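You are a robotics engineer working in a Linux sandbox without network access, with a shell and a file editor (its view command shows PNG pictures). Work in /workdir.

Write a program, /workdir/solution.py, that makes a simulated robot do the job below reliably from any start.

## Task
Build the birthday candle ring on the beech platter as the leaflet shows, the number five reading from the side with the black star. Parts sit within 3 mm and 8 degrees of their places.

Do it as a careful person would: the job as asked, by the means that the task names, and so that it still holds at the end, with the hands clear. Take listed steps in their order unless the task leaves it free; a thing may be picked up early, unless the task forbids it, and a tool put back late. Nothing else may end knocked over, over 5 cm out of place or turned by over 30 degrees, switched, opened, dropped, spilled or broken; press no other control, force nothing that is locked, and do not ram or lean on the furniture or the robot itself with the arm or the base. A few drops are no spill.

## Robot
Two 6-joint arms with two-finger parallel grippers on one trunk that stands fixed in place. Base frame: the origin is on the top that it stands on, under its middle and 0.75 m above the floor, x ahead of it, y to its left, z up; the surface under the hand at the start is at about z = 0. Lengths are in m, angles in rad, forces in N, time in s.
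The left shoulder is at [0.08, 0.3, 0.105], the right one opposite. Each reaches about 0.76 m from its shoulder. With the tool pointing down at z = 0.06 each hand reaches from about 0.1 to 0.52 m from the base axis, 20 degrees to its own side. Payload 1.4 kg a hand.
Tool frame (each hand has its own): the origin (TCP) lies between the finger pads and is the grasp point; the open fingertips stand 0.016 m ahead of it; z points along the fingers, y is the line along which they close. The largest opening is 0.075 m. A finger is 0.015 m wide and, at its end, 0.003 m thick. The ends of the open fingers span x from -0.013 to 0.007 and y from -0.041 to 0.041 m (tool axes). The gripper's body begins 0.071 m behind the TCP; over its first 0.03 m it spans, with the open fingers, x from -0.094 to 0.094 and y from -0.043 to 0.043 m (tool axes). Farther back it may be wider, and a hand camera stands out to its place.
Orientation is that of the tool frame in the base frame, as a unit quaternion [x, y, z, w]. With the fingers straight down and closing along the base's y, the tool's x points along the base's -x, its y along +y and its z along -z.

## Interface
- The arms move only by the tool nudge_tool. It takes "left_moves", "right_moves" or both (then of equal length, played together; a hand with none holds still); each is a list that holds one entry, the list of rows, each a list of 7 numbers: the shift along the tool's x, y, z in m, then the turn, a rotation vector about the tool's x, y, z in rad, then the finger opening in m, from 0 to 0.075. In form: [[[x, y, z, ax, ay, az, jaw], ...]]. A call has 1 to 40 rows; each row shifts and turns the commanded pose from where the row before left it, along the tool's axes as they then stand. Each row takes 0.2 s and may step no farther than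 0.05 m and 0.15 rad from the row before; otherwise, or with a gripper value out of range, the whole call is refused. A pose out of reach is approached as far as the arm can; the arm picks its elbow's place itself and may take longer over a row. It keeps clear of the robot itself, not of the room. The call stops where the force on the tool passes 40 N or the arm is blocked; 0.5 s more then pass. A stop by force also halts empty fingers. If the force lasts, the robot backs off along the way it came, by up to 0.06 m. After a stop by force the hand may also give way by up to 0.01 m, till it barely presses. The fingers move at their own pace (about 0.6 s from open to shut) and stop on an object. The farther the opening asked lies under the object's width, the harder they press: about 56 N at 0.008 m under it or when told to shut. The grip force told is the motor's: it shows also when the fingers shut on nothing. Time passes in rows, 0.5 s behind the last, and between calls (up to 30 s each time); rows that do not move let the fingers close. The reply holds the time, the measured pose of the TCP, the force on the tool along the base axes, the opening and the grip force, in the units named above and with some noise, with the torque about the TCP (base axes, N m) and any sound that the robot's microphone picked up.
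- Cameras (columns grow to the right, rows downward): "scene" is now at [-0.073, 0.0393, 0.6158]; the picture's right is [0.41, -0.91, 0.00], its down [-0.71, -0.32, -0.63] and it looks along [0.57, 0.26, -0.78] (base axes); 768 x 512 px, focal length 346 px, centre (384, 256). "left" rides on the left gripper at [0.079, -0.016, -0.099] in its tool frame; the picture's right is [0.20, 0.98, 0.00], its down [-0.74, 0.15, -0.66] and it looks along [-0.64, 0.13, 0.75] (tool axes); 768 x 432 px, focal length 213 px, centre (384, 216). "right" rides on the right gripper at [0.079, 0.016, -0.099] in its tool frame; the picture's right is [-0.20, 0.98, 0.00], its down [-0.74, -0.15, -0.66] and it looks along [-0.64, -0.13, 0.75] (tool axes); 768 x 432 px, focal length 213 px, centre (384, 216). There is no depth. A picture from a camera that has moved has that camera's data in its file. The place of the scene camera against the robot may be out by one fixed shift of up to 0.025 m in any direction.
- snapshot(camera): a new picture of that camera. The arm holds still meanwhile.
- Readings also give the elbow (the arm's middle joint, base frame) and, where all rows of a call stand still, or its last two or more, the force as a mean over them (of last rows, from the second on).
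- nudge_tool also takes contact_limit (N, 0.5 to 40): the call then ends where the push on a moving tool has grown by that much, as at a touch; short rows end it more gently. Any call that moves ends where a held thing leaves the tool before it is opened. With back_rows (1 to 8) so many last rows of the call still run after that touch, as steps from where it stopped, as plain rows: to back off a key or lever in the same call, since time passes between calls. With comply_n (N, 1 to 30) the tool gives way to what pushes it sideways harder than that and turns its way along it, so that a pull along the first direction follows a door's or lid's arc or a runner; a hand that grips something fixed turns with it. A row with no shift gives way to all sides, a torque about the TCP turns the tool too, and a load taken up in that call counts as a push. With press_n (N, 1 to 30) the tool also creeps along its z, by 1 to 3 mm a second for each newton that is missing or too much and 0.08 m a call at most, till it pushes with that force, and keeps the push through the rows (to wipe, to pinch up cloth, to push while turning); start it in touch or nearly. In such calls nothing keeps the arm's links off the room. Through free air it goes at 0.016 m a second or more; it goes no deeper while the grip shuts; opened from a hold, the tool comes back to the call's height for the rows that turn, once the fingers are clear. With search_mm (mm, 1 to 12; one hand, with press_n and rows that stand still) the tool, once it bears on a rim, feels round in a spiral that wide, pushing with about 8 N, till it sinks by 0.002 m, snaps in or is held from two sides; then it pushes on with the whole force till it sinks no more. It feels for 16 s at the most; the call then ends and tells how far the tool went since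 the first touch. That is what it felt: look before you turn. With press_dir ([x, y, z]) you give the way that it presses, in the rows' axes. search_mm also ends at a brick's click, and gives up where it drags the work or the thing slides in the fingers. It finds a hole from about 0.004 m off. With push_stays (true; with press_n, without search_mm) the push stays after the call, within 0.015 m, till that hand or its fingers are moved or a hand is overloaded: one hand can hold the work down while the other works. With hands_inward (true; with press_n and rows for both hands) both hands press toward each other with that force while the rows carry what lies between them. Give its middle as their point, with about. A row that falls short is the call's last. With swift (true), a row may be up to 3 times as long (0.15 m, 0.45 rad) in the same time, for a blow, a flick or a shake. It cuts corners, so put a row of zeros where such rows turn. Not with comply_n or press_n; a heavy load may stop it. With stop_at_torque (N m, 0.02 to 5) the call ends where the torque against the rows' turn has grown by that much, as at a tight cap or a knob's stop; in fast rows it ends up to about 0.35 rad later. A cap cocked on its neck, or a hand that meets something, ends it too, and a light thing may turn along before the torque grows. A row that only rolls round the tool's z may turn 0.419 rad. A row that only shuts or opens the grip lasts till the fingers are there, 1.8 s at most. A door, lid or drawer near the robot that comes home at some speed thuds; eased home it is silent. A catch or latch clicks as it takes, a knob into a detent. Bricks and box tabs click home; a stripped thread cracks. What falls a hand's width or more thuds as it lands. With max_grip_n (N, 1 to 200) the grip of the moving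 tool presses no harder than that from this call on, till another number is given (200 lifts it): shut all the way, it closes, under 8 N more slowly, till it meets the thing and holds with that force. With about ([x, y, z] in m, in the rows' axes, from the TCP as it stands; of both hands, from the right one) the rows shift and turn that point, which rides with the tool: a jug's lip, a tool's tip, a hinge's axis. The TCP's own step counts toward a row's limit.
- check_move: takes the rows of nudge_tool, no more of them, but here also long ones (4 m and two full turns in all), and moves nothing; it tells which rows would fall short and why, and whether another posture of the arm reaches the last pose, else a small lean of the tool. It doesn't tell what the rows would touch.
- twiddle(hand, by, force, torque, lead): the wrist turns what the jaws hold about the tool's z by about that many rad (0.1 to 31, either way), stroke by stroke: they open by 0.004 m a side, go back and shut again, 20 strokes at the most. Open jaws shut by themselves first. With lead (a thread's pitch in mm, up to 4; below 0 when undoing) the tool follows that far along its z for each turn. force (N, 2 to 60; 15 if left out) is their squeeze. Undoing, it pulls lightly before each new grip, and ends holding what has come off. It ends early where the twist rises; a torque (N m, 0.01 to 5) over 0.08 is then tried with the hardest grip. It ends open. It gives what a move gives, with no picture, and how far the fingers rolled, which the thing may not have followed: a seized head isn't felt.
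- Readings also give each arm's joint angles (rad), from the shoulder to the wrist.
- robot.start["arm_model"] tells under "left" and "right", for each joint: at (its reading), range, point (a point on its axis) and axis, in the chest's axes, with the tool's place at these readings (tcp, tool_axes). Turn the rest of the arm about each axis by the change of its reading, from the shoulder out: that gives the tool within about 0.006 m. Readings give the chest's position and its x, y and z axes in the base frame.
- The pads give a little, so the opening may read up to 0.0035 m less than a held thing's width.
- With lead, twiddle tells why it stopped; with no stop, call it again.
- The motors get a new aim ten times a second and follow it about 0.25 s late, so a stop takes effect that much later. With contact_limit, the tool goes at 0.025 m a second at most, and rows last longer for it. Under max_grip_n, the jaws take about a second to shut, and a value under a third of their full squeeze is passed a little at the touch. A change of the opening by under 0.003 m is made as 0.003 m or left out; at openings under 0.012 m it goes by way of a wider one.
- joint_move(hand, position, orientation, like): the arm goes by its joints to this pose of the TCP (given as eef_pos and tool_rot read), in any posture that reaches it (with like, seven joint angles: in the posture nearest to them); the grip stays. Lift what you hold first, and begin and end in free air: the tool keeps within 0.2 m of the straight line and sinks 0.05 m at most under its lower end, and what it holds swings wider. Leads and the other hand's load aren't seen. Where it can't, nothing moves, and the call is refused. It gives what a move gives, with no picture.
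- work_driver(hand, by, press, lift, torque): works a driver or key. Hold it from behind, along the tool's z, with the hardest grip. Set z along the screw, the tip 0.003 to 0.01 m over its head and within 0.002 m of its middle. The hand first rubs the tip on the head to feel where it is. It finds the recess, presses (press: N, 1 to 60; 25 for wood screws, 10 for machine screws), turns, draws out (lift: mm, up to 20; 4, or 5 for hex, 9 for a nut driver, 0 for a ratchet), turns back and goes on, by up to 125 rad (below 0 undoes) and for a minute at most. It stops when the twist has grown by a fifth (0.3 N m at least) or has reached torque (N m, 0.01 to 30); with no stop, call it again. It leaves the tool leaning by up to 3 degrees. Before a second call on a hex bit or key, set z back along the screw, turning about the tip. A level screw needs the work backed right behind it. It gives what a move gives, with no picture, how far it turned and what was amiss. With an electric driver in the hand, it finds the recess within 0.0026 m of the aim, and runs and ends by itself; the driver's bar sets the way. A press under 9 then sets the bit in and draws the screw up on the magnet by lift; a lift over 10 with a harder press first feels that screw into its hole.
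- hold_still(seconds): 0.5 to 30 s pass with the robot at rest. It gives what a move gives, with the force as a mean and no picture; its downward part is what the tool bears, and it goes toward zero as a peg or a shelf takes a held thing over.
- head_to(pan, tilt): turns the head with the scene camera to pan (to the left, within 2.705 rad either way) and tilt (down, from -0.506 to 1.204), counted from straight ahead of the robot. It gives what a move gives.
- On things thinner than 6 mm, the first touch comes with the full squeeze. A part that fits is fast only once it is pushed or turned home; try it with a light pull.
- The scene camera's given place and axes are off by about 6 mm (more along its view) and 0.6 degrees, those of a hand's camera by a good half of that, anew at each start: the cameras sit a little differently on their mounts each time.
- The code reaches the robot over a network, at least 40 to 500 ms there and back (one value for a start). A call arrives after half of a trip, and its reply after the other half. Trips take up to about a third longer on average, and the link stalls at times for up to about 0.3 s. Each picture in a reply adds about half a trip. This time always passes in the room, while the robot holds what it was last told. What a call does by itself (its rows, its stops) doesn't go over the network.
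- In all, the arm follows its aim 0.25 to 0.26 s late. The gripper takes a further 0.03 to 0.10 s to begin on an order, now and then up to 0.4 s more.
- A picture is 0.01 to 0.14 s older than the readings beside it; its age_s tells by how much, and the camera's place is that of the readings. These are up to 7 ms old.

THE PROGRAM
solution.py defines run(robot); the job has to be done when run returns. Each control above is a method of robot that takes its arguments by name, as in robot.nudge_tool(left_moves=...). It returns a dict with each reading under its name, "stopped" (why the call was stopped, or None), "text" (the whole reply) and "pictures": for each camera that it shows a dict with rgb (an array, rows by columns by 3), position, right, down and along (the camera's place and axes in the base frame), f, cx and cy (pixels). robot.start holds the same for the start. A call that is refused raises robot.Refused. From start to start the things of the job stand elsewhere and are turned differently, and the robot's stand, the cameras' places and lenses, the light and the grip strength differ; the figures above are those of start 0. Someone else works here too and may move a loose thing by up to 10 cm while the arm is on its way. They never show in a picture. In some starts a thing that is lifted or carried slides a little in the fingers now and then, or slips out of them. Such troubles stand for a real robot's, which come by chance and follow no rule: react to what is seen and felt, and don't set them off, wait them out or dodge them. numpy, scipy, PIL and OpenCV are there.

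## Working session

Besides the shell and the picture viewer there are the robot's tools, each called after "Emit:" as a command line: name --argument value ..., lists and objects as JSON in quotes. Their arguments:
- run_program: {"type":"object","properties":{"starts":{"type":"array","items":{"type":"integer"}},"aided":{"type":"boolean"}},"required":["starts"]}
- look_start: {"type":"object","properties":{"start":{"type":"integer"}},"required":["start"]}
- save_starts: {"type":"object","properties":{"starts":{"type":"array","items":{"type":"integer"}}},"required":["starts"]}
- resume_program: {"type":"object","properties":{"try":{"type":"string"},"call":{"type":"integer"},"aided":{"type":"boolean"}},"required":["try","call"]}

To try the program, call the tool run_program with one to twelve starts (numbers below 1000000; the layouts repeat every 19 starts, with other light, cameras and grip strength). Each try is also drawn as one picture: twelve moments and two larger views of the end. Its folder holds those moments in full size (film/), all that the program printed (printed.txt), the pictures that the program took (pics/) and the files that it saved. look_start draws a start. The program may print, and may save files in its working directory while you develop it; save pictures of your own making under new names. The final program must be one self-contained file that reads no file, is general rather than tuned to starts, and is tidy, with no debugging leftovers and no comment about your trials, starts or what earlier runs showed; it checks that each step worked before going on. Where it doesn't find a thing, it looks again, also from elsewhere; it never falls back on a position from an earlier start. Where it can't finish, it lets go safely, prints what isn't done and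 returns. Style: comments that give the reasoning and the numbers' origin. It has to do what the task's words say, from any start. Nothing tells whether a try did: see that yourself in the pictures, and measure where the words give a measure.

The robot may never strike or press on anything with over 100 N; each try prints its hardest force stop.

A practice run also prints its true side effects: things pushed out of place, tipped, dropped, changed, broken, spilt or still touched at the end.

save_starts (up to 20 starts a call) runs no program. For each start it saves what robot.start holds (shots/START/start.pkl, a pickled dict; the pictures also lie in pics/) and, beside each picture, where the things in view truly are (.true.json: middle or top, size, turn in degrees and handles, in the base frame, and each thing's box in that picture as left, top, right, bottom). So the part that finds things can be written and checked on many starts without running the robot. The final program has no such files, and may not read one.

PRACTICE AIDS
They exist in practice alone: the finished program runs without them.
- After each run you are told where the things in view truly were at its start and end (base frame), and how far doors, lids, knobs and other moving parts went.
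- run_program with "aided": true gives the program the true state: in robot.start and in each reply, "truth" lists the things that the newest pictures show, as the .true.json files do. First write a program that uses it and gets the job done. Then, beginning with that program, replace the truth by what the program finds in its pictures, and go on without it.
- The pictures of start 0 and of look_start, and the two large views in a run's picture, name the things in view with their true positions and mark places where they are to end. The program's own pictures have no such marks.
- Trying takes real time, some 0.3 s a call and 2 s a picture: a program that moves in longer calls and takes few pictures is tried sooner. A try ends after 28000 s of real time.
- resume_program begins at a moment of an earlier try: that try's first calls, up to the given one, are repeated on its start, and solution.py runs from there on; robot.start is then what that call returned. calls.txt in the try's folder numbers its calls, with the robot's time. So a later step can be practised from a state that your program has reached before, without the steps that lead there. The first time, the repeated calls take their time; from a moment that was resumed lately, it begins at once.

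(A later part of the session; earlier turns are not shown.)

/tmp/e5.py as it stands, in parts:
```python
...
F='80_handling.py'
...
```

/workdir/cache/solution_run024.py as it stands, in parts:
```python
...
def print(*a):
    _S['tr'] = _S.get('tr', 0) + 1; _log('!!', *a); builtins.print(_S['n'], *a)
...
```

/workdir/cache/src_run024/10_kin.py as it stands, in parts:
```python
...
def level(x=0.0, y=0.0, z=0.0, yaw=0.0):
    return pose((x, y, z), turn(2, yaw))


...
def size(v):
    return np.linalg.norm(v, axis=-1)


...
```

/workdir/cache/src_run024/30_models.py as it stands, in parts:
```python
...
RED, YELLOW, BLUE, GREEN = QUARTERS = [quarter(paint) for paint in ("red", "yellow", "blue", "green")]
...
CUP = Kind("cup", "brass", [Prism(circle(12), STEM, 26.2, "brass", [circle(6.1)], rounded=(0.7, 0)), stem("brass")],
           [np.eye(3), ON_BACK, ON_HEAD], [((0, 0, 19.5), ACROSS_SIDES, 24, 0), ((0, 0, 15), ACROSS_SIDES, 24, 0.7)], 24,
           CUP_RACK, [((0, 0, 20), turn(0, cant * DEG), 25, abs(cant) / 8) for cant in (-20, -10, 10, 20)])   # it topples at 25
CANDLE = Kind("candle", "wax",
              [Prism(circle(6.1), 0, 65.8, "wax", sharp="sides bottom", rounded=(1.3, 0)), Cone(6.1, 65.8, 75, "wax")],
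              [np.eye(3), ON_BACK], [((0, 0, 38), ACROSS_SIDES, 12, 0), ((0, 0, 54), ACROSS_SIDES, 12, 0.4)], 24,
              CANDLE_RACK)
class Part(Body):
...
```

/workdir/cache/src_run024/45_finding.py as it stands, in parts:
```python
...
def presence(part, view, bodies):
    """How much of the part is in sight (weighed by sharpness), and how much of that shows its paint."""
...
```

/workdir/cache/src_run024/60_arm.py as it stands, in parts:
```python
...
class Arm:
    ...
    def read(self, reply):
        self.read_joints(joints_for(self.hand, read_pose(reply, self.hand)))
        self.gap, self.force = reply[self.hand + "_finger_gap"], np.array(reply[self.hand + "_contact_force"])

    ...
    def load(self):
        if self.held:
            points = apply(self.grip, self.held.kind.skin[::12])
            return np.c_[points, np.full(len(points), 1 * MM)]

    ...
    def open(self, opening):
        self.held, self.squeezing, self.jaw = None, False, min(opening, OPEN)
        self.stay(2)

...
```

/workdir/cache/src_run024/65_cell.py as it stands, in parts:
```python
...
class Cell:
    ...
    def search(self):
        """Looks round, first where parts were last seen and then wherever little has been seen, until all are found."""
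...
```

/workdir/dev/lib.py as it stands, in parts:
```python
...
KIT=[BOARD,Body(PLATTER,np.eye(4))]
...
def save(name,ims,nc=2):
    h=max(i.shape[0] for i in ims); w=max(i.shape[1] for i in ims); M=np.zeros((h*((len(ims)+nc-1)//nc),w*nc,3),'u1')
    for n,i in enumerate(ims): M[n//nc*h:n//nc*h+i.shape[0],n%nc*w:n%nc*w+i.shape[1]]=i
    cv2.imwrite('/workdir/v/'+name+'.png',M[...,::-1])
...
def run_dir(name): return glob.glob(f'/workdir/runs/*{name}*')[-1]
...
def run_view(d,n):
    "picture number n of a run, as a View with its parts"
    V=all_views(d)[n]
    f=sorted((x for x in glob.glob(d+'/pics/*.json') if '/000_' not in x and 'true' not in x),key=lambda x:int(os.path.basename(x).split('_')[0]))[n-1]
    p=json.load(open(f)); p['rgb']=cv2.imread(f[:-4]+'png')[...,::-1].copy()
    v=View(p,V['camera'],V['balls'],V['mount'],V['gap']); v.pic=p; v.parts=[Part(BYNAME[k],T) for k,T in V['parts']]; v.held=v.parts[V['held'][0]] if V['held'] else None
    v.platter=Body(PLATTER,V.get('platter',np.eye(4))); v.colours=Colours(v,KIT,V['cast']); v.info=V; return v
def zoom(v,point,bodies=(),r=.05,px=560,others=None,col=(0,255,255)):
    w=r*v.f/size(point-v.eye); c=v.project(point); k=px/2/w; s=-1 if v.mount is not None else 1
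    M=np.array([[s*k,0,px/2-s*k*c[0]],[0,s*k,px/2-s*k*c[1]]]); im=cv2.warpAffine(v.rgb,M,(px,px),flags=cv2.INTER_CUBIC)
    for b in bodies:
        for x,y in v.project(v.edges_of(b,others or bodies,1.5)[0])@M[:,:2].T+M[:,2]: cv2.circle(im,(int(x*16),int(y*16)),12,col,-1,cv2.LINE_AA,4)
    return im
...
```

```bash
cd /workdir && sed -n 455,545p runs/024_start203/log.txt | cut -c1-215
```

```text
   c324 t461 l rows2  tool[ 31.6 -76.8  66.4] gap35.5 F[0.4 0.7 0.2]  
   c325 t463 l rows4  tool[ 32.9 -77.1  89.2] gap35.5 F[ 1.2 -0.2 -2. ]  
  look c326 p66 sup0.74 n1830 blur1.11 trim [ 0.8  0.7 -0.1] [ 0. -0.  0.] cpu0.5 
  easure_carrier yellow quarter [-0. -0.  0.] [ 0.  -0.  -0.1] sup 0.75 0.75 0.85 n 358 at [ 53.1 -53.4  29.3] tilt 0.0
  seated cup True sup 0.83 0.59 n 118 [-0.1 -0.   0. ] [0.2 0.4 0. ]
TAKE cup [-193.5  326.3   12. ] -> cup at -157.5 degrees left cost 3.8 tooltilt 45 spot [ 0.   0.  11.5] grip [ 0.   0.  19.5] cpu 87
   c328 t471 l rows32  tool[-210.5  326.2   49.8] gap35.5 F[-0.8  2.   1.8]  
  look c329 p67 sup0.73 n1021 blur1.14 trim [-1.6  0.6 -0.1] [-0.  -0.1  0.2] cpu0.4 
  easure cup [ 0.4 -0.1  0. ] [-0.   0.  -0.6] sup 0.80 0.77 0.79 0.78 0.80 0.78 0.79 0.78 0.61 0.60 0.60 0.60 0.61 0.61 0.60 0.60 n 112 at [-180.  326.   12.] tilt 90.0
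   c330 t472 l rows1  tool[-207.4  326.8   47.3] gap35.5 F[-0.1 -0.5  0. ]  
   c331 t474 l rows6 {'contact_limit': 10} tool[-207.1  326.7   22.2] gap35.5 F[-0.4 -0.3  2. ]  
   c332 t475 l rows1  tool[-207.7  326.7   19.8] gap35.5 F[ 0.3 -0.2  1.4]  
   c333 t476 l rows3 {'max_grip_n': 60} tool[-207.8  327.8   19.4] gap22.7 F[ 1.2 -4.3  0.1]  
  look c334 p68 sup0.84 n738 blur1.13 trim [-1.2  0.8  0.2] [0.1 0.  0.1] cpu0.4 
  STAND   cup [-0.2  1.4 -0. ] [-0.   0.2 -0. ] sup 0.73 0.73 n 121 at [-180.2  327.4   12. ] tilt 89.7
   c335 t479 l rows5  tool[-207.7  327.2   42.4] foot[-180.5  326.7   34.6] gap22.7 F[-1.4 -0.2 -2.8]  
PUT cup at -157.5 degrees [-76.9 -31.7  37.2] rim 47.2
   c337 t486 l rows29  tool[-80.4 -24.5  91.4] foot[-76.5 -31.   64.1] gap22.7 F[0.3 2.6 0.4]  
  look c338 p69 sup0.76 n2044 blur1.12 trim [-0.3  0.8 -0.7] [-0.   0.1 -0.1] cpu0.5 
  air   cup [ 0.2 -0.1  1.5] [-1.1 -0.6 -0. ] sup 0.61 0.75 n 119 at [-76.6 -30.2  64.9] tilt 1.2
  easure_carrier green quarter [ 0.2 -0.1  0. ] [-0.1  0.   0.1] sup 0.73 0.73 0.73 n 226 at [-53.9 -53.8  29.2] tilt 0.0
   c339 t488 l rows1  tool[-81.2 -25.5  89.3] foot[-77.6 -32.1  63.5] gap22.7 F[-0.6  3.2  0.6]  
   c340 t489 l rows3 {'contact_limit': 10} tool[-80.1 -25.5  76. ] foot[-76.7 -31.9  50.2] gap22.7 F[-0.4 -0.8  1.5]  
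   c341 t490 l rows1  tool[-80.1 -25.4  74.3] foot[-76.6 -31.7  48.3] gap22.7 F[0.8 0.5 0.5]  
  look c342 p70 sup0.75 n2184 blur1.12 trim [-0.3  0.6 -0.6] [-0.   0.1 -0. ] cpu0.6 
  air   cup [-0.  0.  0.] [-0. -0.  0.] sup 0.66 0.66 n 122 at [-77.  -32.1  48.3] tilt 0.3
  easure_carrier green quarter [0. 0. 0.] [ 0.  0. -0.] sup 0.73 0.73 0.78 n 249 at [-53.9 -53.8  29.2] tilt 0.0
  PUSH off(tool x,y) -0.15 0.36 h 11.1 rot [0.2 0.2 0. ]
   c343 t493 l rows6 {'press_n': 7} tool[-79.9 -27.3  63.2] foot[-76.2 -34.1  37.5] gap22.5 F[-3.7  6.4 10. ]  
   c344 t495 l rows6 {'press_n': 7} tool[-79.7 -27.5  63.3] foot[-75.9 -34.3  37.6] gap22.5 F[-4.   7.7  6.3]  
   c345 t496 l rows1  tool[-79.5 -27.   63.7] foot[-75.7 -33.6  38. ] gap22.5 F[-3.3  1.7 -1.3]  
  PUSHED True off(tool x,y) -2.11 0.06 h 0.8 rot [-0.9 -0.4  0.7]
RELEASE held-home [ 1.  -1.8  0.8] [-0.9 -0.4  0.7]
   c346 t497 l rows2  tool[-79.6 -25.6  62. ] gap35.5 F[-1.9 -1.6  0.1]  
   c347 t498 l rows4  tool[-80.  -25.5  85. ] gap35.5 F[ 0.2  1.1 -2.9]  
  look c348 p71 sup0.72 n2144 blur1.12 trim [-0.6  0.7 -0.8] [ 0.  0. -0.] cpu0.6 
  easure_carrier green quarter [ 0.6 -0.1  0. ] [-0.  -0.  -0.1] sup 0.71 0.71 0.71 n 276 at [-53.3 -53.9  29.2] tilt 0.0
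  seated cup True sup 0.88 0.55 n 104 [ 0.  -0.3  2. ] [-0.9  0.5  0. ]
   c349 t500 l rows1  tool[-79.2 -24.5  90.4] gap35.5 F[-2.  -1.7 -0.5]  
   c350 t502 l rows6 {'contact_limit': 10} tool[-80.5 -25.6  66.1] gap35.5 F[ 0.  -0.4  1.7]  
   c351 t502 l rows1  tool[-79.7 -24.9  64.8] gap35.5 F[-1.9 -0.3  2.3]  
   c352 t504 l rows3 {'max_grip_n': 60} tool[-79.5 -25.6  64.9] gap22.5 F[-0.9  2.3  0.6]  
  look c353 p72 sup0.73 n2229 blur1.11 trim [-0.6  0.8 -0.5] [-0.   0.1 -0. ] cpu0.5 
  STAND   cup [ 0.  -0.5  0. ] [-0.3  0.5 -0.2] sup 0.68 0.68 n 116 at [-76.1 -32.6  39.2] tilt 1.5
   c354 t507 l rows6 {'press_n': 7} tool[-79.  -27.6  64.7] foot[-75.6 -34.4  38.8] gap22.3 F[-2.4  4.2  8.1]  
   c355 t509 l rows6 {'press_n': 14} tool[-77.6 -30.   63.5] foot[-73.9 -37.5  37.9] gap22.3 F[-6.7  8.8 15.3]  
   c356 t511 l rows6 {'press_n': 14} tool[-77.4 -30.   63.3] foot[-73.7 -37.5  37.7] gap22.3 F[-6.8  5.2 17.5]  
   c357 t511 l rows1  tool[-77.8 -29.8  63.8] foot[-74.  -37.2  38.1] gap22.3 F[-1.8  2.9  2.6]  
   c358 t512 l rows2  tool[-78.7 -31.   65.3] gap28.1 F[ 0.7  3.1 -0.2] stopped in row 1 (left hand): the force on the tool passed its limit at 40 N (the readings are from after the  
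   c359 t514 l rows4  tool[-76.8 -28.8  86.8] gap35.3 F[ 1.1 -0.6 -3.1]  
  look c360 p73 sup0.49 n2106 blur1.13 trim [-1.7  1.1 -1.3] [ 0.9  0.1 -0.1] cpu2.6 
  easure_carrier green quarter [ 0.9 -0.9  0. ] [0.  0.  0.8] sup 0.60 0.60 0.64 n 264 at [-52.4 -54.8  29.2] tilt 0.0
  seated cup True sup 0.74 0.37 n 106 [ 0.2 -0.4  2.6] [1.7 0.9 0. ]
   c361 t517 l rows1  tool[-77.7 -28.3  91.6] gap35.3 F[-1.1  0.7 -2.2]  
   c362 t519 l rows6 {'contact_limit': 10} tool[-79.5 -30.1  68.2] gap35.3 F[-0.8 -0.5  1.6]  
   c363 t520 l rows1  tool[-78.5 -28.2  66.6] gap35.3 F[0.8 0.9 1.1]  
   c364 t521 l rows3 {'max_grip_n': 60} tool[-78.5 -28.   66.2] gap22.1 F[ 0.6 -3.2 -0.3]  
  look c365 p74 sup0.51 n2232 blur1.12 trim [-1.5  1.6 -0.6] [0.5 0.1 0.1] cpu0.5 
  STAND   cup [ 0.   0.3 -0. ] [-0.4  0.6  0.2] sup 0.64 0.64 n 116 at [-75.3 -33.1  39.7] tilt 2.0
   c366 t524 l rows6 {'press_n': 7} tool[-78.3 -29.   65.8] foot[-75.  -35.2  39.1] gap22.1 F[-4.6  4.2  6.8]  
   c367 t526 l rows6 {'press_n': 14} tool[-77.8 -30.9  64. ] foot[-74.1 -37.6  37.5] gap21.8 F[-7.8  9.3 16.4]  
   c368 t528 l rows6 {'press_n': 14} tool[-77.  -31.7  63.9] foot[-73.1 -38.6  37.5] gap21.8 F[-7.8  7.6 14.6]  
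   c369 t529 l rows1  tool[-77.6 -31.6  64.7] foot[-73.8 -38.5  38.2] gap21.8 F[-1.1  2.4  2.8]  
   c370 t530 l rows2  tool[-78.  -31.   62.8] gap34.9 F[-0.9  1.7  1.6]  
   c371 t531 l rows4  tool[-76.6 -26.4  80.3] gap34.9 F[-0.3  0.5 -1.8]  
  look c372 p75 sup0.40 n2162 blur1.12 trim [-1.5  1.6 -0.6] [0.5 0.1 0.1] cpu2.9 NOT LOCATED
  easure_carrier green quarter [ 3.1 -3.8  0. ] [-0.  -0.   1.7] sup 0.63 0.63 0.68 n 305 at [-49.3 -58.6  29.2] tilt 0.0
  seated cup True sup 0.86 0.53 n 108 [ 0.  -0.3  1.9] [ 0.3  0.6 -0. ]
TAKE flower [ -99.2 -309.9   36.2] -> flower at 157.5 degrees left cost 1.5 tooltilt 22 spot [-2.   0.   8.5] grip [ 0.  0. 36.] cpu 103
   c374 t544 l rows40  tool[-102.7 -305.1  166.9] gap22.9 F[-2.1  4.  -3.4]  
   c375 t545 l rows4  tool[-100.8 -305.    88.6] gap22.9 F[-1.1  0.2  2.4]  
  look c376 p76 sup0.87 n439 blur1.16 trim [-0.1  0.   0.1] [-0.  -0.2 -0.2] cpu0.2 
  easure flower [-0.1  0.3 -0.1] [-0.1  0.  -0. ] sup 0.64 0.66 0.62 0.62 0.63 0.63 0.61 0.61 n 161 at [ -99.2 -309.6   11. ] tilt 0.1
   c377 t546 l rows1  tool[-100.3 -303.4   85.4] gap22.9 F[ 1.8 -1.9  1. ]  
   c378 t548 l rows7 {'contact_limit': 10} tool[ -99.4 -304.1   55. ] gap22.9 F[0.8 0.1 2.8]  
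   c379 t550 l rows3 {'max_grip_n': 60} tool[ -99.2 -304.5   53.8] gap10.9 F[-0.7  1.8  0.9]  
  look c380 p77 sup0.80 n451 blur1.16 trim [ 0.1  0.4 -0.3] [ 0.  -0.2 -0. ] cpu0.2 
  STAND   flower [ 0.7 -0.5  0. ] [-0.2 -0.   0.1] sup 0.52 0.52 n 153 at [ -98.5 -310.    11. ] tilt 0.3
   c381 t552 l rows5  tool[ -98.5 -304.8   76.8] foot[ -97.7 -310.4   34.1] gap10.9 F[-0.4 -0.3 -2.3]  
PUT flower at 157.5 degrees [-76.1  26.7  37.3] rim 47.3
   c383 t561 l rows39  tool[-76.7  20.8 106.6] foot[-77.   25.9  63.9] gap10.9 F[ 1.7 -0.3  2. ]  
  look c384 p78 sup0.60 n1595 blur1.13 trim [-2.1  1.8 -0.2] [0.  0.2 0.4] cpu0.5 
  air   flower [-0. -0. -0.] [-0.  0. -0.] sup 0.51 0.51 n 149 at [-78.7  28.1  63.6] tilt 0.7
  easure_carrier blue quarter [ 0.2 -0.6  0. ] [0.2 0.  0.5] sup 0.67 0.67 0.84 n 297 at [-53.7  48.7  29.2] tilt 0.0
   c385 t564 l rows1  tool[-76.6  20.9 104.3] foot[-76.8  26.   61.6] gap10.9 F[1.  1.3 0.8]  
   c386 t564 l rows1  tool[-75.4  20.1 104.7] foot[-75.5  25.8  62. ] gap10.9 F[ 0.4  1.5 -0.7]  
   c387 t566 l rows3 {'contact_limit': 10} tool[-74.9  21.2  93.8] foot[-75.3  26.9  51.1] gap10.9 F[-0.4 -1.5  1. ]  
   c388 t566 l rows1  tool[-76.3  20.8  91.6] foot[-76.4  26.5  48.9] gap10.9 F[ 3.  -0.6  1.7]  
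   c389 t567 l rows1  tool[-74.8  21.1  90.9] foot[-75.1  26.7  48.2] gap10.9 F[-1.3 -0.2 -1.2]  
   c390 t568 l rows1  tool[-75.1  19.8  91.3] foot[-75.1  25.2  48.6] gap10.9 F[ 2.3 -1.1  1.3]  
   c391 t568 l rows1  tool[-75.7  20.2  90.7] foot[-75.8  25.6  48. ] gap10.9 F[-0.4  0.6 -0.6]  
```

```bash
cd /workdir && sed -n 70,110p dev/lib.py | cut -c1-220; grep -n "PUT candle in the cup at -157" -A32 runs/024_start203/log.txt | grep -v "^.*   c[0-9]" | cut -c1-170 | head -20; cat > dev/h1.py <<'E'
exec(open('/workdir/dev/lib.py').read())
d=run_dir('024_start203'); ims=[]
for n in (70,71,73,75,78,80,83):
    v=run_view(d,n); cups=[p for p in v.parts if p.kind is CUP]; c=min(cups,key=lambda p:size(p.middle-(-.076,-.033,.05)))
    q=[p for p in v.parts if p.kind is GREEN][0]
    ims.append(zoom(v,c.middle,[],r=.035,px=380)); 
    if n in (71,): ims.append(zoom(v,c.middle,[c,q],r=.035,px=380))
save('z',ims,4)
E
python3 dev/h1.py
```

```text
import functools
@functools.lru_cache(4)
def all_views(d): return {v['number']:v for v in pickle.load(open(d+'/views.pkl','rb'))}
def run_view(d,n):
    "picture number n of a run, as a View with its parts"
    V=all_views(d)[n]
    f=sorted((x for x in glob.glob(d+'/pics/*.json') if '/000_' not in x and 'true' not in x),key=lambda x:int(os.path.basename(x).split('_')[0]))[n-1]
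    p=json.load(open(f)); p['rgb']=cv2.imread(f[:-4]+'png')[...,::-1].copy()
    v=View(p,V['camera'],V['balls'],V['mount'],V['gap']); v.pic=p; v.parts=[Part(BYNAME[k],T) for k,T in V['parts']]; v.held=v.parts[V['held'][0]] if V['held'] else None
    v.platter=Body(PLATTER,V.get('platter',np.eye(4))); v.colours=Colours(v,KIT,V['cast']); v.info=V; return v
def zoom(v,point,bodies=(),r=.05,px=560,others=None,col=(0,255,255)):
    w=r*v.f/size(point-v.eye); c=v.project(point); k=px/2/w; s=-1 if v.mount is not None else 1
    M=np.array([[s*k,0,px/2-s*k*c[0]],[0,s*k,px/2-s*k*c[1]]]); im=cv2.warpAffine(v.rgb,M,(px,px),flags=cv2.INTER_CUBIC)
    for b in bodies:
        for x,y in v.project(v.edges_of(b,others or bodies,1.5)[0])@M[:,:2].T+M[:,2]: cv2.circle(im,(int(x*16),int(y*16)),12,col,-1,cv2.LINE_AA,4)
    return im
def run_cell(d,n,hand='left'):
    "an offline cell in the state of picture n of a run"
    import re
    L=open(d+'/log.txt').read(); m=re.search(r'kit \[(.*?)\] (\S+)',L); V=all_views(d)[n]
    cell=Cell(Replay(19)); cell.base=level(*np.array(m[1].split(),float)*MM,0,float(m[2])*DEG); cell.floor=0; cell.stand=cell.base
    for a in cell.arms: a.calibration=Calibration(a.hand,cell.base); a.pictures=9
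    cell.platter.pose=V['platter']; cell.parts=[Part(BYNAME[k],T) for k,T in V['parts']]
    st=int(d.split('start')[-1]); cell.dish=Body(DISH,pickle.load(open(f'/workdir/cache/dish_{19+st%19}.pkl','rb'))); cell.leaflet=Body(LEAFLET,pickle.load(open(f'/workdir/cache/leaf_{19+st%19}.pkl','rb')))
    for pl in cell.places:
        for p in cell.parts:
            if pl.is_open and p.kind is pl.kind and not p.place and pl.takes(p.pose): pl.part,p.place=p,pl
    arm=cell.working=cell.arms[hand=='right']
    if V['mount'] is not None: arm.q=arm.joints(V['camera']@inv(V['mount']))
    if V['held']: arm.held=cell.parts[V['held'][0]]; arm.grip=inv(arm.tool)@arm.held.pose; arm.jaw=V['gap']
    return cell
def scatter(x,y,c=None,lim=None,title='',px=430,step=20):
    x,y=np.asarray(x,float),np.asarray(y,float); lim=lim or (x.min()-5,x.max()+5,y.min()-5,y.max()+5); im=np.full((px,px,3),255,'u1')
    X=lambda v:int((v-lim[0])/(lim[1]-lim[0])*px); Y=lambda v:int(px-(v-lim[2])/(lim[3]-lim[2])*px)
    for g in np.arange(np.ceil(lim[0]/step),lim[1]/step)*step: cv2.line(im,(X(g),0),(X(g),px),(220,)*3); cv2.putText(im,'%d'%g,(X(g),px-3),0,.3,(0,0,0))
    for g in np.arange(np.ceil(lim[2]/step),lim[3]/step)*step: cv2.line(im,(0,Y(g)),(px,Y(g)),(220,)*3); cv2.putText(im,'%d'%g,(0,Y(g)),0,.3,(0,0,0))
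    c=np.zeros(len(x)) if c is None else np.asarray(c,float); cols=cv2.applyColorMap(((c-c.min())/(np.ptp(c)+1e-9)*255).astype('u1')[None],cv2.COLORMAP_JET)[0][:,::-1]
    for a,b,k in zip(x,y,cols): cv2.circle(im,(X(a),Y(b)),2,tuple(map(int,k)),-1)
    cv2.putText(im,'%s c %.0f..%.0f'%(title,c.min(),c.max()),(25,12),0,.4,(0,0,0)); cv2.rectangle(im,(0,0),(px-1,px-1),(0,0,0)); return im
def recalibrate(cell,d):
    "replays the calibration of both arms from a run's pictures"
895:PUT candle in the cup at -157.5 degrees [-71.4 -38.8  49.2] rim 63.2
897-  look c632 p128 sup0.74 n1828 blur1.15 trim [0.3 0.4 0.2] [-0.1  0.1 -0.1] cpu0.6 
898-  air   candle [-1.3 -0.2  0. ] [-0.  -0.3  0. ] sup 0.46 0.63 n 45 at [-73.1 -38.   76.5] tilt 0.6
899-  easure_carrier cup [0.1 0.1 0. ] [ 0.  -0.  -0.1] sup 0.72 0.73 0.81 n 94 at [-71.3 -38.7  37.2] tilt 0.0
909-  look c642 p129 sup0.74 n1795 blur1.14 trim [ 0.4  0.5 -0.2] [-0.1  0.  -0. ] cpu0.7 
910-  air   candle [-0.  0.  0.] [0.1 0.1 0. ] sup 0.71 0.71 n 46 at [-70.2 -38.6  64.1] tilt 0.2
911-  easure_carrier cup [ 0. -0.  0.] [-0. -0.  0.] sup 0.73 0.73 0.88 n 92 at [-71.3 -38.7  37.2] tilt 0.0
915-  look c646 p130 sup0.76 n1802 blur1.14 trim [ 0.1  0.2 -0. ] [-0.   0.1 -0.1] cpu0.7 
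916-  air   candle [-0.  0.  0.] [-0.  0. -0.] sup 0.67 0.67 n 45 at [-71.3 -38.8  65.1] tilt 0.2
917-  easure_carrier cup [ 0.  -0.2  0. ] [-0. -0.  0.] sup 0.73 0.72 0.86 n 85 at [-71.3 -38.9  37.2] tilt 0.0
918-  PUSH off(tool x,y) 0.06 0.08 h 15.9 rot [-0.   0.2 -0.1]
921-  RIM off(tool x,y) -2.13 0.36 h 13.0 rot [-0.1  0.4 -0.1]
922-  look c649 p131 sup0.75 n1789 blur1.14 trim [ 0.2 -0.1  0.6] [ 0.  -0.  -0.1] cpu0.6 
923-  easure_carrier cup [-0.1 -0.3  0. ] [-0.  0.  0.] sup 0.73 0.73 0.86 n 77 at [-71.4 -39.2  37.2] tilt 0.0
924-  STAND   candle [ 0.  0. -0.] [-0.  -0.2  0. ] sup 0.46 0.46 n 45 at [-73.3 -39.4  63.2] tilt 0.1
925-  RIM learnt off(tool x,y) -1.93 0.29 h 14.0 rot [-0.   0.1 -0.2]
927-  PUSHED False off(tool x,y) -2.06 0.20 h 14.6 rot [-0.  -0.  -0.1]
```

View /workdir/v/z.png

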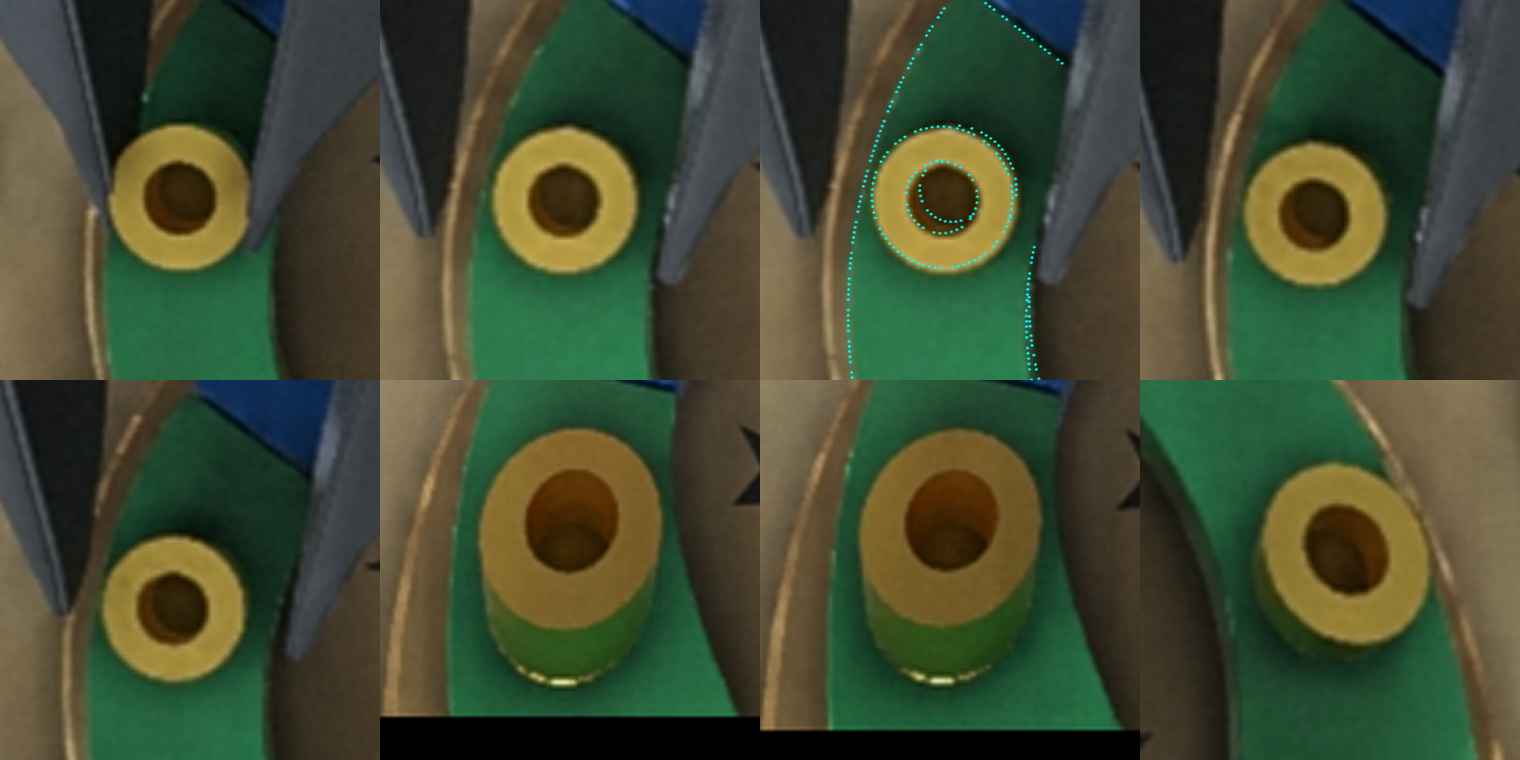

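View /workdir/runs/024_start203/film.png

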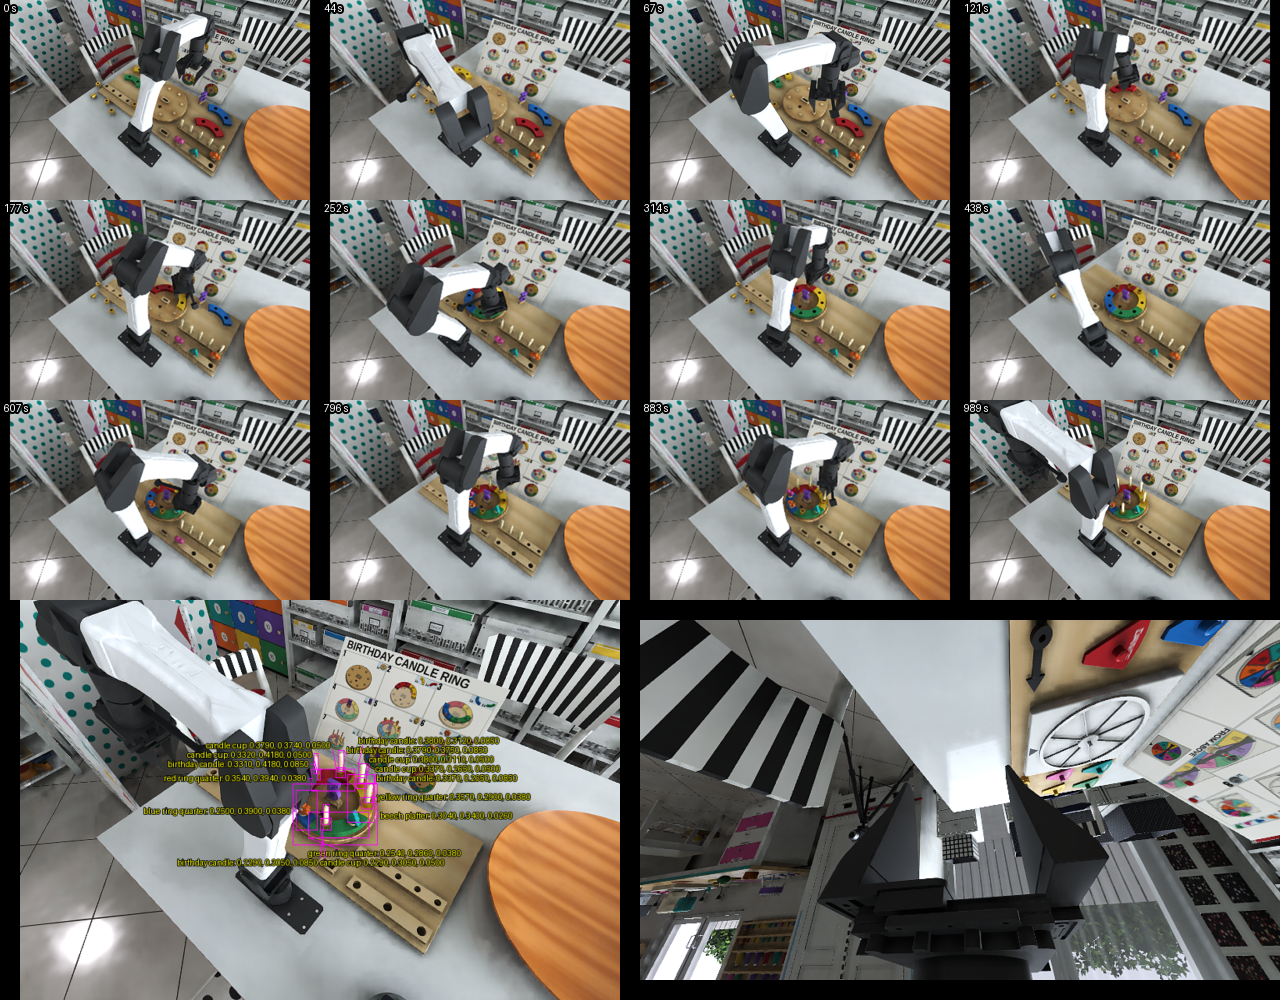

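```bash
cd /workdir && python3 - <<'E'
import re,glob,collections
R=collections.defaultdict(list)
for d in sorted(glob.glob('runs/02[34]*')):
    tilt=kind=None; rel=None
    for l in open(d+'/log.txt'):
        if l.startswith('TAKE'): kind=l.split()[1]; tilt=int(re.search(r'tooltilt (\d+)',l)[1])
        if l.startswith('RELEASE'): rel=float(re.findall(r'\[([^\]]*)\]',l)[0].split()[2])
        if l.startswith('  seated') and rel is not None:
            z=float(re.findall(r'\[([^\]]*)\]',l)[0].split()[2]); s=float(l.split('sup')[1].split()[0]); R[kind].append((z,rel,s,tilt,d[-3:])); rel=None
for k,v in R.items():
    print(k,len(v),'seen z top',[(x[0],x[1],x[4]) for x in sorted(v)[-5:]],'felt top',sorted(x[1] for x in v)[-4:],'least sup',sorted(x[2] for x in v)[:4])
E
grep -n "candle isn't" -B8 -A22 runs/024_start191/log.txt | grep -v "   c[0-9]" | cut -c1-200
```

```text
red 16 seen z top [(0.0, -0.6, '203'), (0.0, -0.5, '200'), (0.0, -0.4, '201'), (0.0, -0.4, '190'), (0.0, -0.1, '206')] felt top [-0.5, -0.4, -0.4, -0.1] least sup [0.76, 0.77, 0.78, 0.78]
yellow 16 seen z top [(0.2, -0.2, '191'), (0.2, -0.0, '200'), (0.3, -0.4, '197'), (0.3, 0.0, '203'), (0.4, -0.8, '194')] felt top [0.0, -0.0, 0.0, 0.1] least sup [0.8, 0.81, 0.82, 0.82]
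blue 16 seen z top [(0.1, -0.2, '194'), (0.1, 0.1, '198'), (0.1, 0.2, '200'), (0.1, 0.5, '203'), (0.2, -1.1, '197')] felt top [0.1, 0.2, 0.3, 0.5] least sup [0.79, 0.82, 0.82, 0.82]
green 16 seen z top [(0.0, 0.8, '198'), (0.0, 1.1, '200'), (0.1, -0.2, '191'), (0.2, -1.0, '197'), (0.3, -0.2, '190')] felt top [0.3, 0.5, 0.8, 1.1] least sup [0.7, 0.72, 0.73, 0.74]
five 16 seen z top [(0.2, -0.2, '202'), (0.3, -0.7, '207'), (0.4, -0.4, '194'), (0.6, -0.4, '199'), (0.6, 1.0, '208')] felt top [-0.1, 0.0, 0.2, 1.0] least sup [0.6, 0.6, 0.63, 0.66]
cup 80 seen z top [(1.3, -1.6, '190'), (1.6, 0.8, '204'), (2.0, 0.0, '198'), (2.0, 0.8, '203'), (2.3, 1.0, '191')] felt top [0.8, 1.0, 1.0, 1.8] least sup [0.68, 0.68, 0.68, 0.69]
flower 16 seen z top [(0.7, 0.6, '190'), (0.8, -0.1, '207'), (0.8, 0.3, '204'), (0.8, 0.5, '199'), (1.0, 0.4, '200')] felt top [0.4, 0.4, 0.5, 0.6] least sup [0.61, 0.66, 0.66, 0.67]
tree 16 seen z top [(0.5, -0.1, '205'), (0.6, -0.4, '197'), (0.6, -0.1, '198'), (0.6, 0.4, '194'), (0.8, 0.8, '200')] felt top [0.4, 0.6, 0.8, 1.6] least sup [0.64, 0.71, 0.72, 0.73]
heart 16 seen z top [(0.0, 0.1, '207'), (0.0, 0.2, '205'), (0.1, -1.8, '197'), (0.2, -0.5, '191'), (0.8, 2.0, '190')] felt top [0.1, 0.1, 0.2, 2.0] least sup [0.63, 0.65, 0.68, 0.72]
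candle 80 seen z top [(0.5, -0.8, '206'), (0.5, -0.5, '194'), (0.6, -1.4, '191'), (0.6, -0.8, '204'), (0.6, -0.5, '203')] felt top [-0.2, 0.0, 0.0, 1.0] least sup [0.56, 0.61, 0.64, 0.66]
902-  look c640 p125 sup0.73 n1592 blur1.22 trim [-0.1 -0.6  0.1] [-0.  -0.2 -0.1] cpu0.7 
903-  easure_carrier cup [ 0.1 -1.   0. ] [-0. -0.  0.] sup 0.70 0.70 0.66 n 82 at [ 31.4 -77.3  37.3] tilt 0.0
904-  seated candle True sup 0.97 n 58 [ 0.1 -0.   0. ] [ 0. -0.  0.]
905-TAKE candle [ -66.  -139.9   48.6] -> candle in the cup at -157.5 degrees left cost 0.8 tooltilt 15 spot [-3.  0.  3.] grip [ 0.  0. 38.] cpu 169
907-  look c643 p126 sup0.75 n1639 blur1.23 trim [-0.2  0.1  0.1] [ 0.1  0.  -0.2] cpu0.6 
908-LOSE candle [ -66.  -139.9   48.6] None
909-  easure candle [0. 0. 0.] [0. 0. 0.] sup 0.28 0.29 0.28 0.24 0.28 0.29 0.29 0.31 n 54 at [ -65.9 -139.7   11.1] tilt 0.3
910:!! candle in the cup at -157.5 degrees: the candle isn't where it was
912-SEARCH ['candle']
914-  look c647 p127 sup0.79 n2049 blur1.23 trim [ 0.5 -0.5 -0.1] [-0.  -0.3  0. ] cpu0.7 
916-  look c650 p128 sup0.79 n1889 blur1.26 trim [0.2 0.  1. ] [ 0.2 -0.8  0.1] cpu0.7 
918-  look c653 p129 sup0.76 n1798 blur1.26 trim [-0.4  0.3  0.1] [0.  0.  0.1] cpu0.6 
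919-  look c654 p130 sup0.78 n761 blur0.99 head cpu0.3 
920-  found candle [ -65.9 -140.1   48.5] tilt 0 yaw -1 sup 0.61 paint 0.69 None
921-  still missing [] leaflet [179.4  -4.8] dish [ 107.5 -571. ] cpu 5
922-TAKE candle [ -65.9 -140.1   48.5] -> candle in the cup at -157.5 degrees left cost 0.8 tooltilt 15 spot [-3.  0.  3.] grip [ 0.  0. 38.] cpu 176
924-  look c657 p131 sup0.78 n1064 blur1.25 trim [ 0.  -0.  -0.1] [-0.1  0.1  0.1] cpu0.5 
925-  easure candle [-0.1  0.1 -0.1] [-0.2  0.2  0.8] sup 0.93 0.94 0.87 0.90 0.93 0.93 0.87 0.91 n 55 at [ -65.9 -139.9   11. ] tilt 0.0
931-  look c663 p132 sup0.80 n804 blur1.22 trim [-0.4 -0.2  0.1] [-0.   0.1  0.1] cpu0.4 
932-  STAND   candle [ 0.3 -0.1  0. ] [-0.1 -0.2  0.2] sup 0.00 0.00 n 0 at [ -65.6 -140.    11. ] tilt 0.2
```

```bash
cd /workdir && python3 - <<'E'
import re,glob,pickle,numpy as np
for d in sorted(glob.glob('runs/02[34]*')):
    V={v['number']:v for v in pickle.load(open(d+'/views.pkl','rb'))}
    tilt=kind=None; F=[]; out=[]; last=None; cur=None; hs=[]
    for l in open(d+'/log.txt'):
        if l.startswith('TAKE') or l.startswith('!! the ring'):
            if cur is not None and last is not None and np.linalg.norm(cur-last)>.9: out.append('%s t%d %.1fmm F%s h%s'%(kind,tilt,np.linalg.norm(cur-last),''.join(F),hs))
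            if l.startswith('TAKE'): kind=l.split()[1]; tilt=int(re.search(r'tooltilt (\d+)',l)[1]); F=[]; hs=[]; last=cur
        m=re.search(r"'press_n': (\d+)",l)
        if m: F.append({'7':'.','14':'o','27':'O'}[m[1]])
        if 'PUSHED' in l: hs.append(float(l.split(' h ')[1].split()[0]))
        m=re.search(r'look c\d+ p(\d+)',l)
        if m and int(m[1]) in V: cur=V[int(m[1])]['platter'][:2,3]*1e3
    print(d[-3:],cur.round(1),out)
E
cat > dev/h2.py <<'E'
exec(open('/workdir/dev/lib.py').read())
d=run_dir('024_start191'); ims=[]
for n in (126,131):
    v=run_view(d,n); c=Part(CANDLE,level(-.066,-.140,.011))
    ims+= [zoom(v,c.middle,[],r=.06,px=380),zoom(v,c.middle,[c],r=.06,px=380)]; print(presence(c,v,KIT))
save('z',ims,4)
E
python3 dev/h2.py
```

```text
192 [-0.1  0.1] []
194 [-0.  -0.1] []
198 [ 0.2 -0. ] []
199 [0.  0.2] []
200 [ 1.  -0.2] []
201 [0.2 0.1] []
190 [ 0.1 -0. ] []
191 [ 0.2 -0.2] []
197 [ 1.7 -1.1] []
202 [ 0.1 -0.1] []
203 [ 3.1 -4.4] ['cup t45 3.2mm F...oo.oo h[0.8]']
204 [ 0.7 -0.5] []
205 [ 0.1 -0.1] []
206 [0.6 0. ] []
207 [0.3 0.2] []
208 [-0.   0.2] []
(np.float64(0.95), np.float32(0.7787733))
(np.float64(0.925), np.float32(0.26290917))
```

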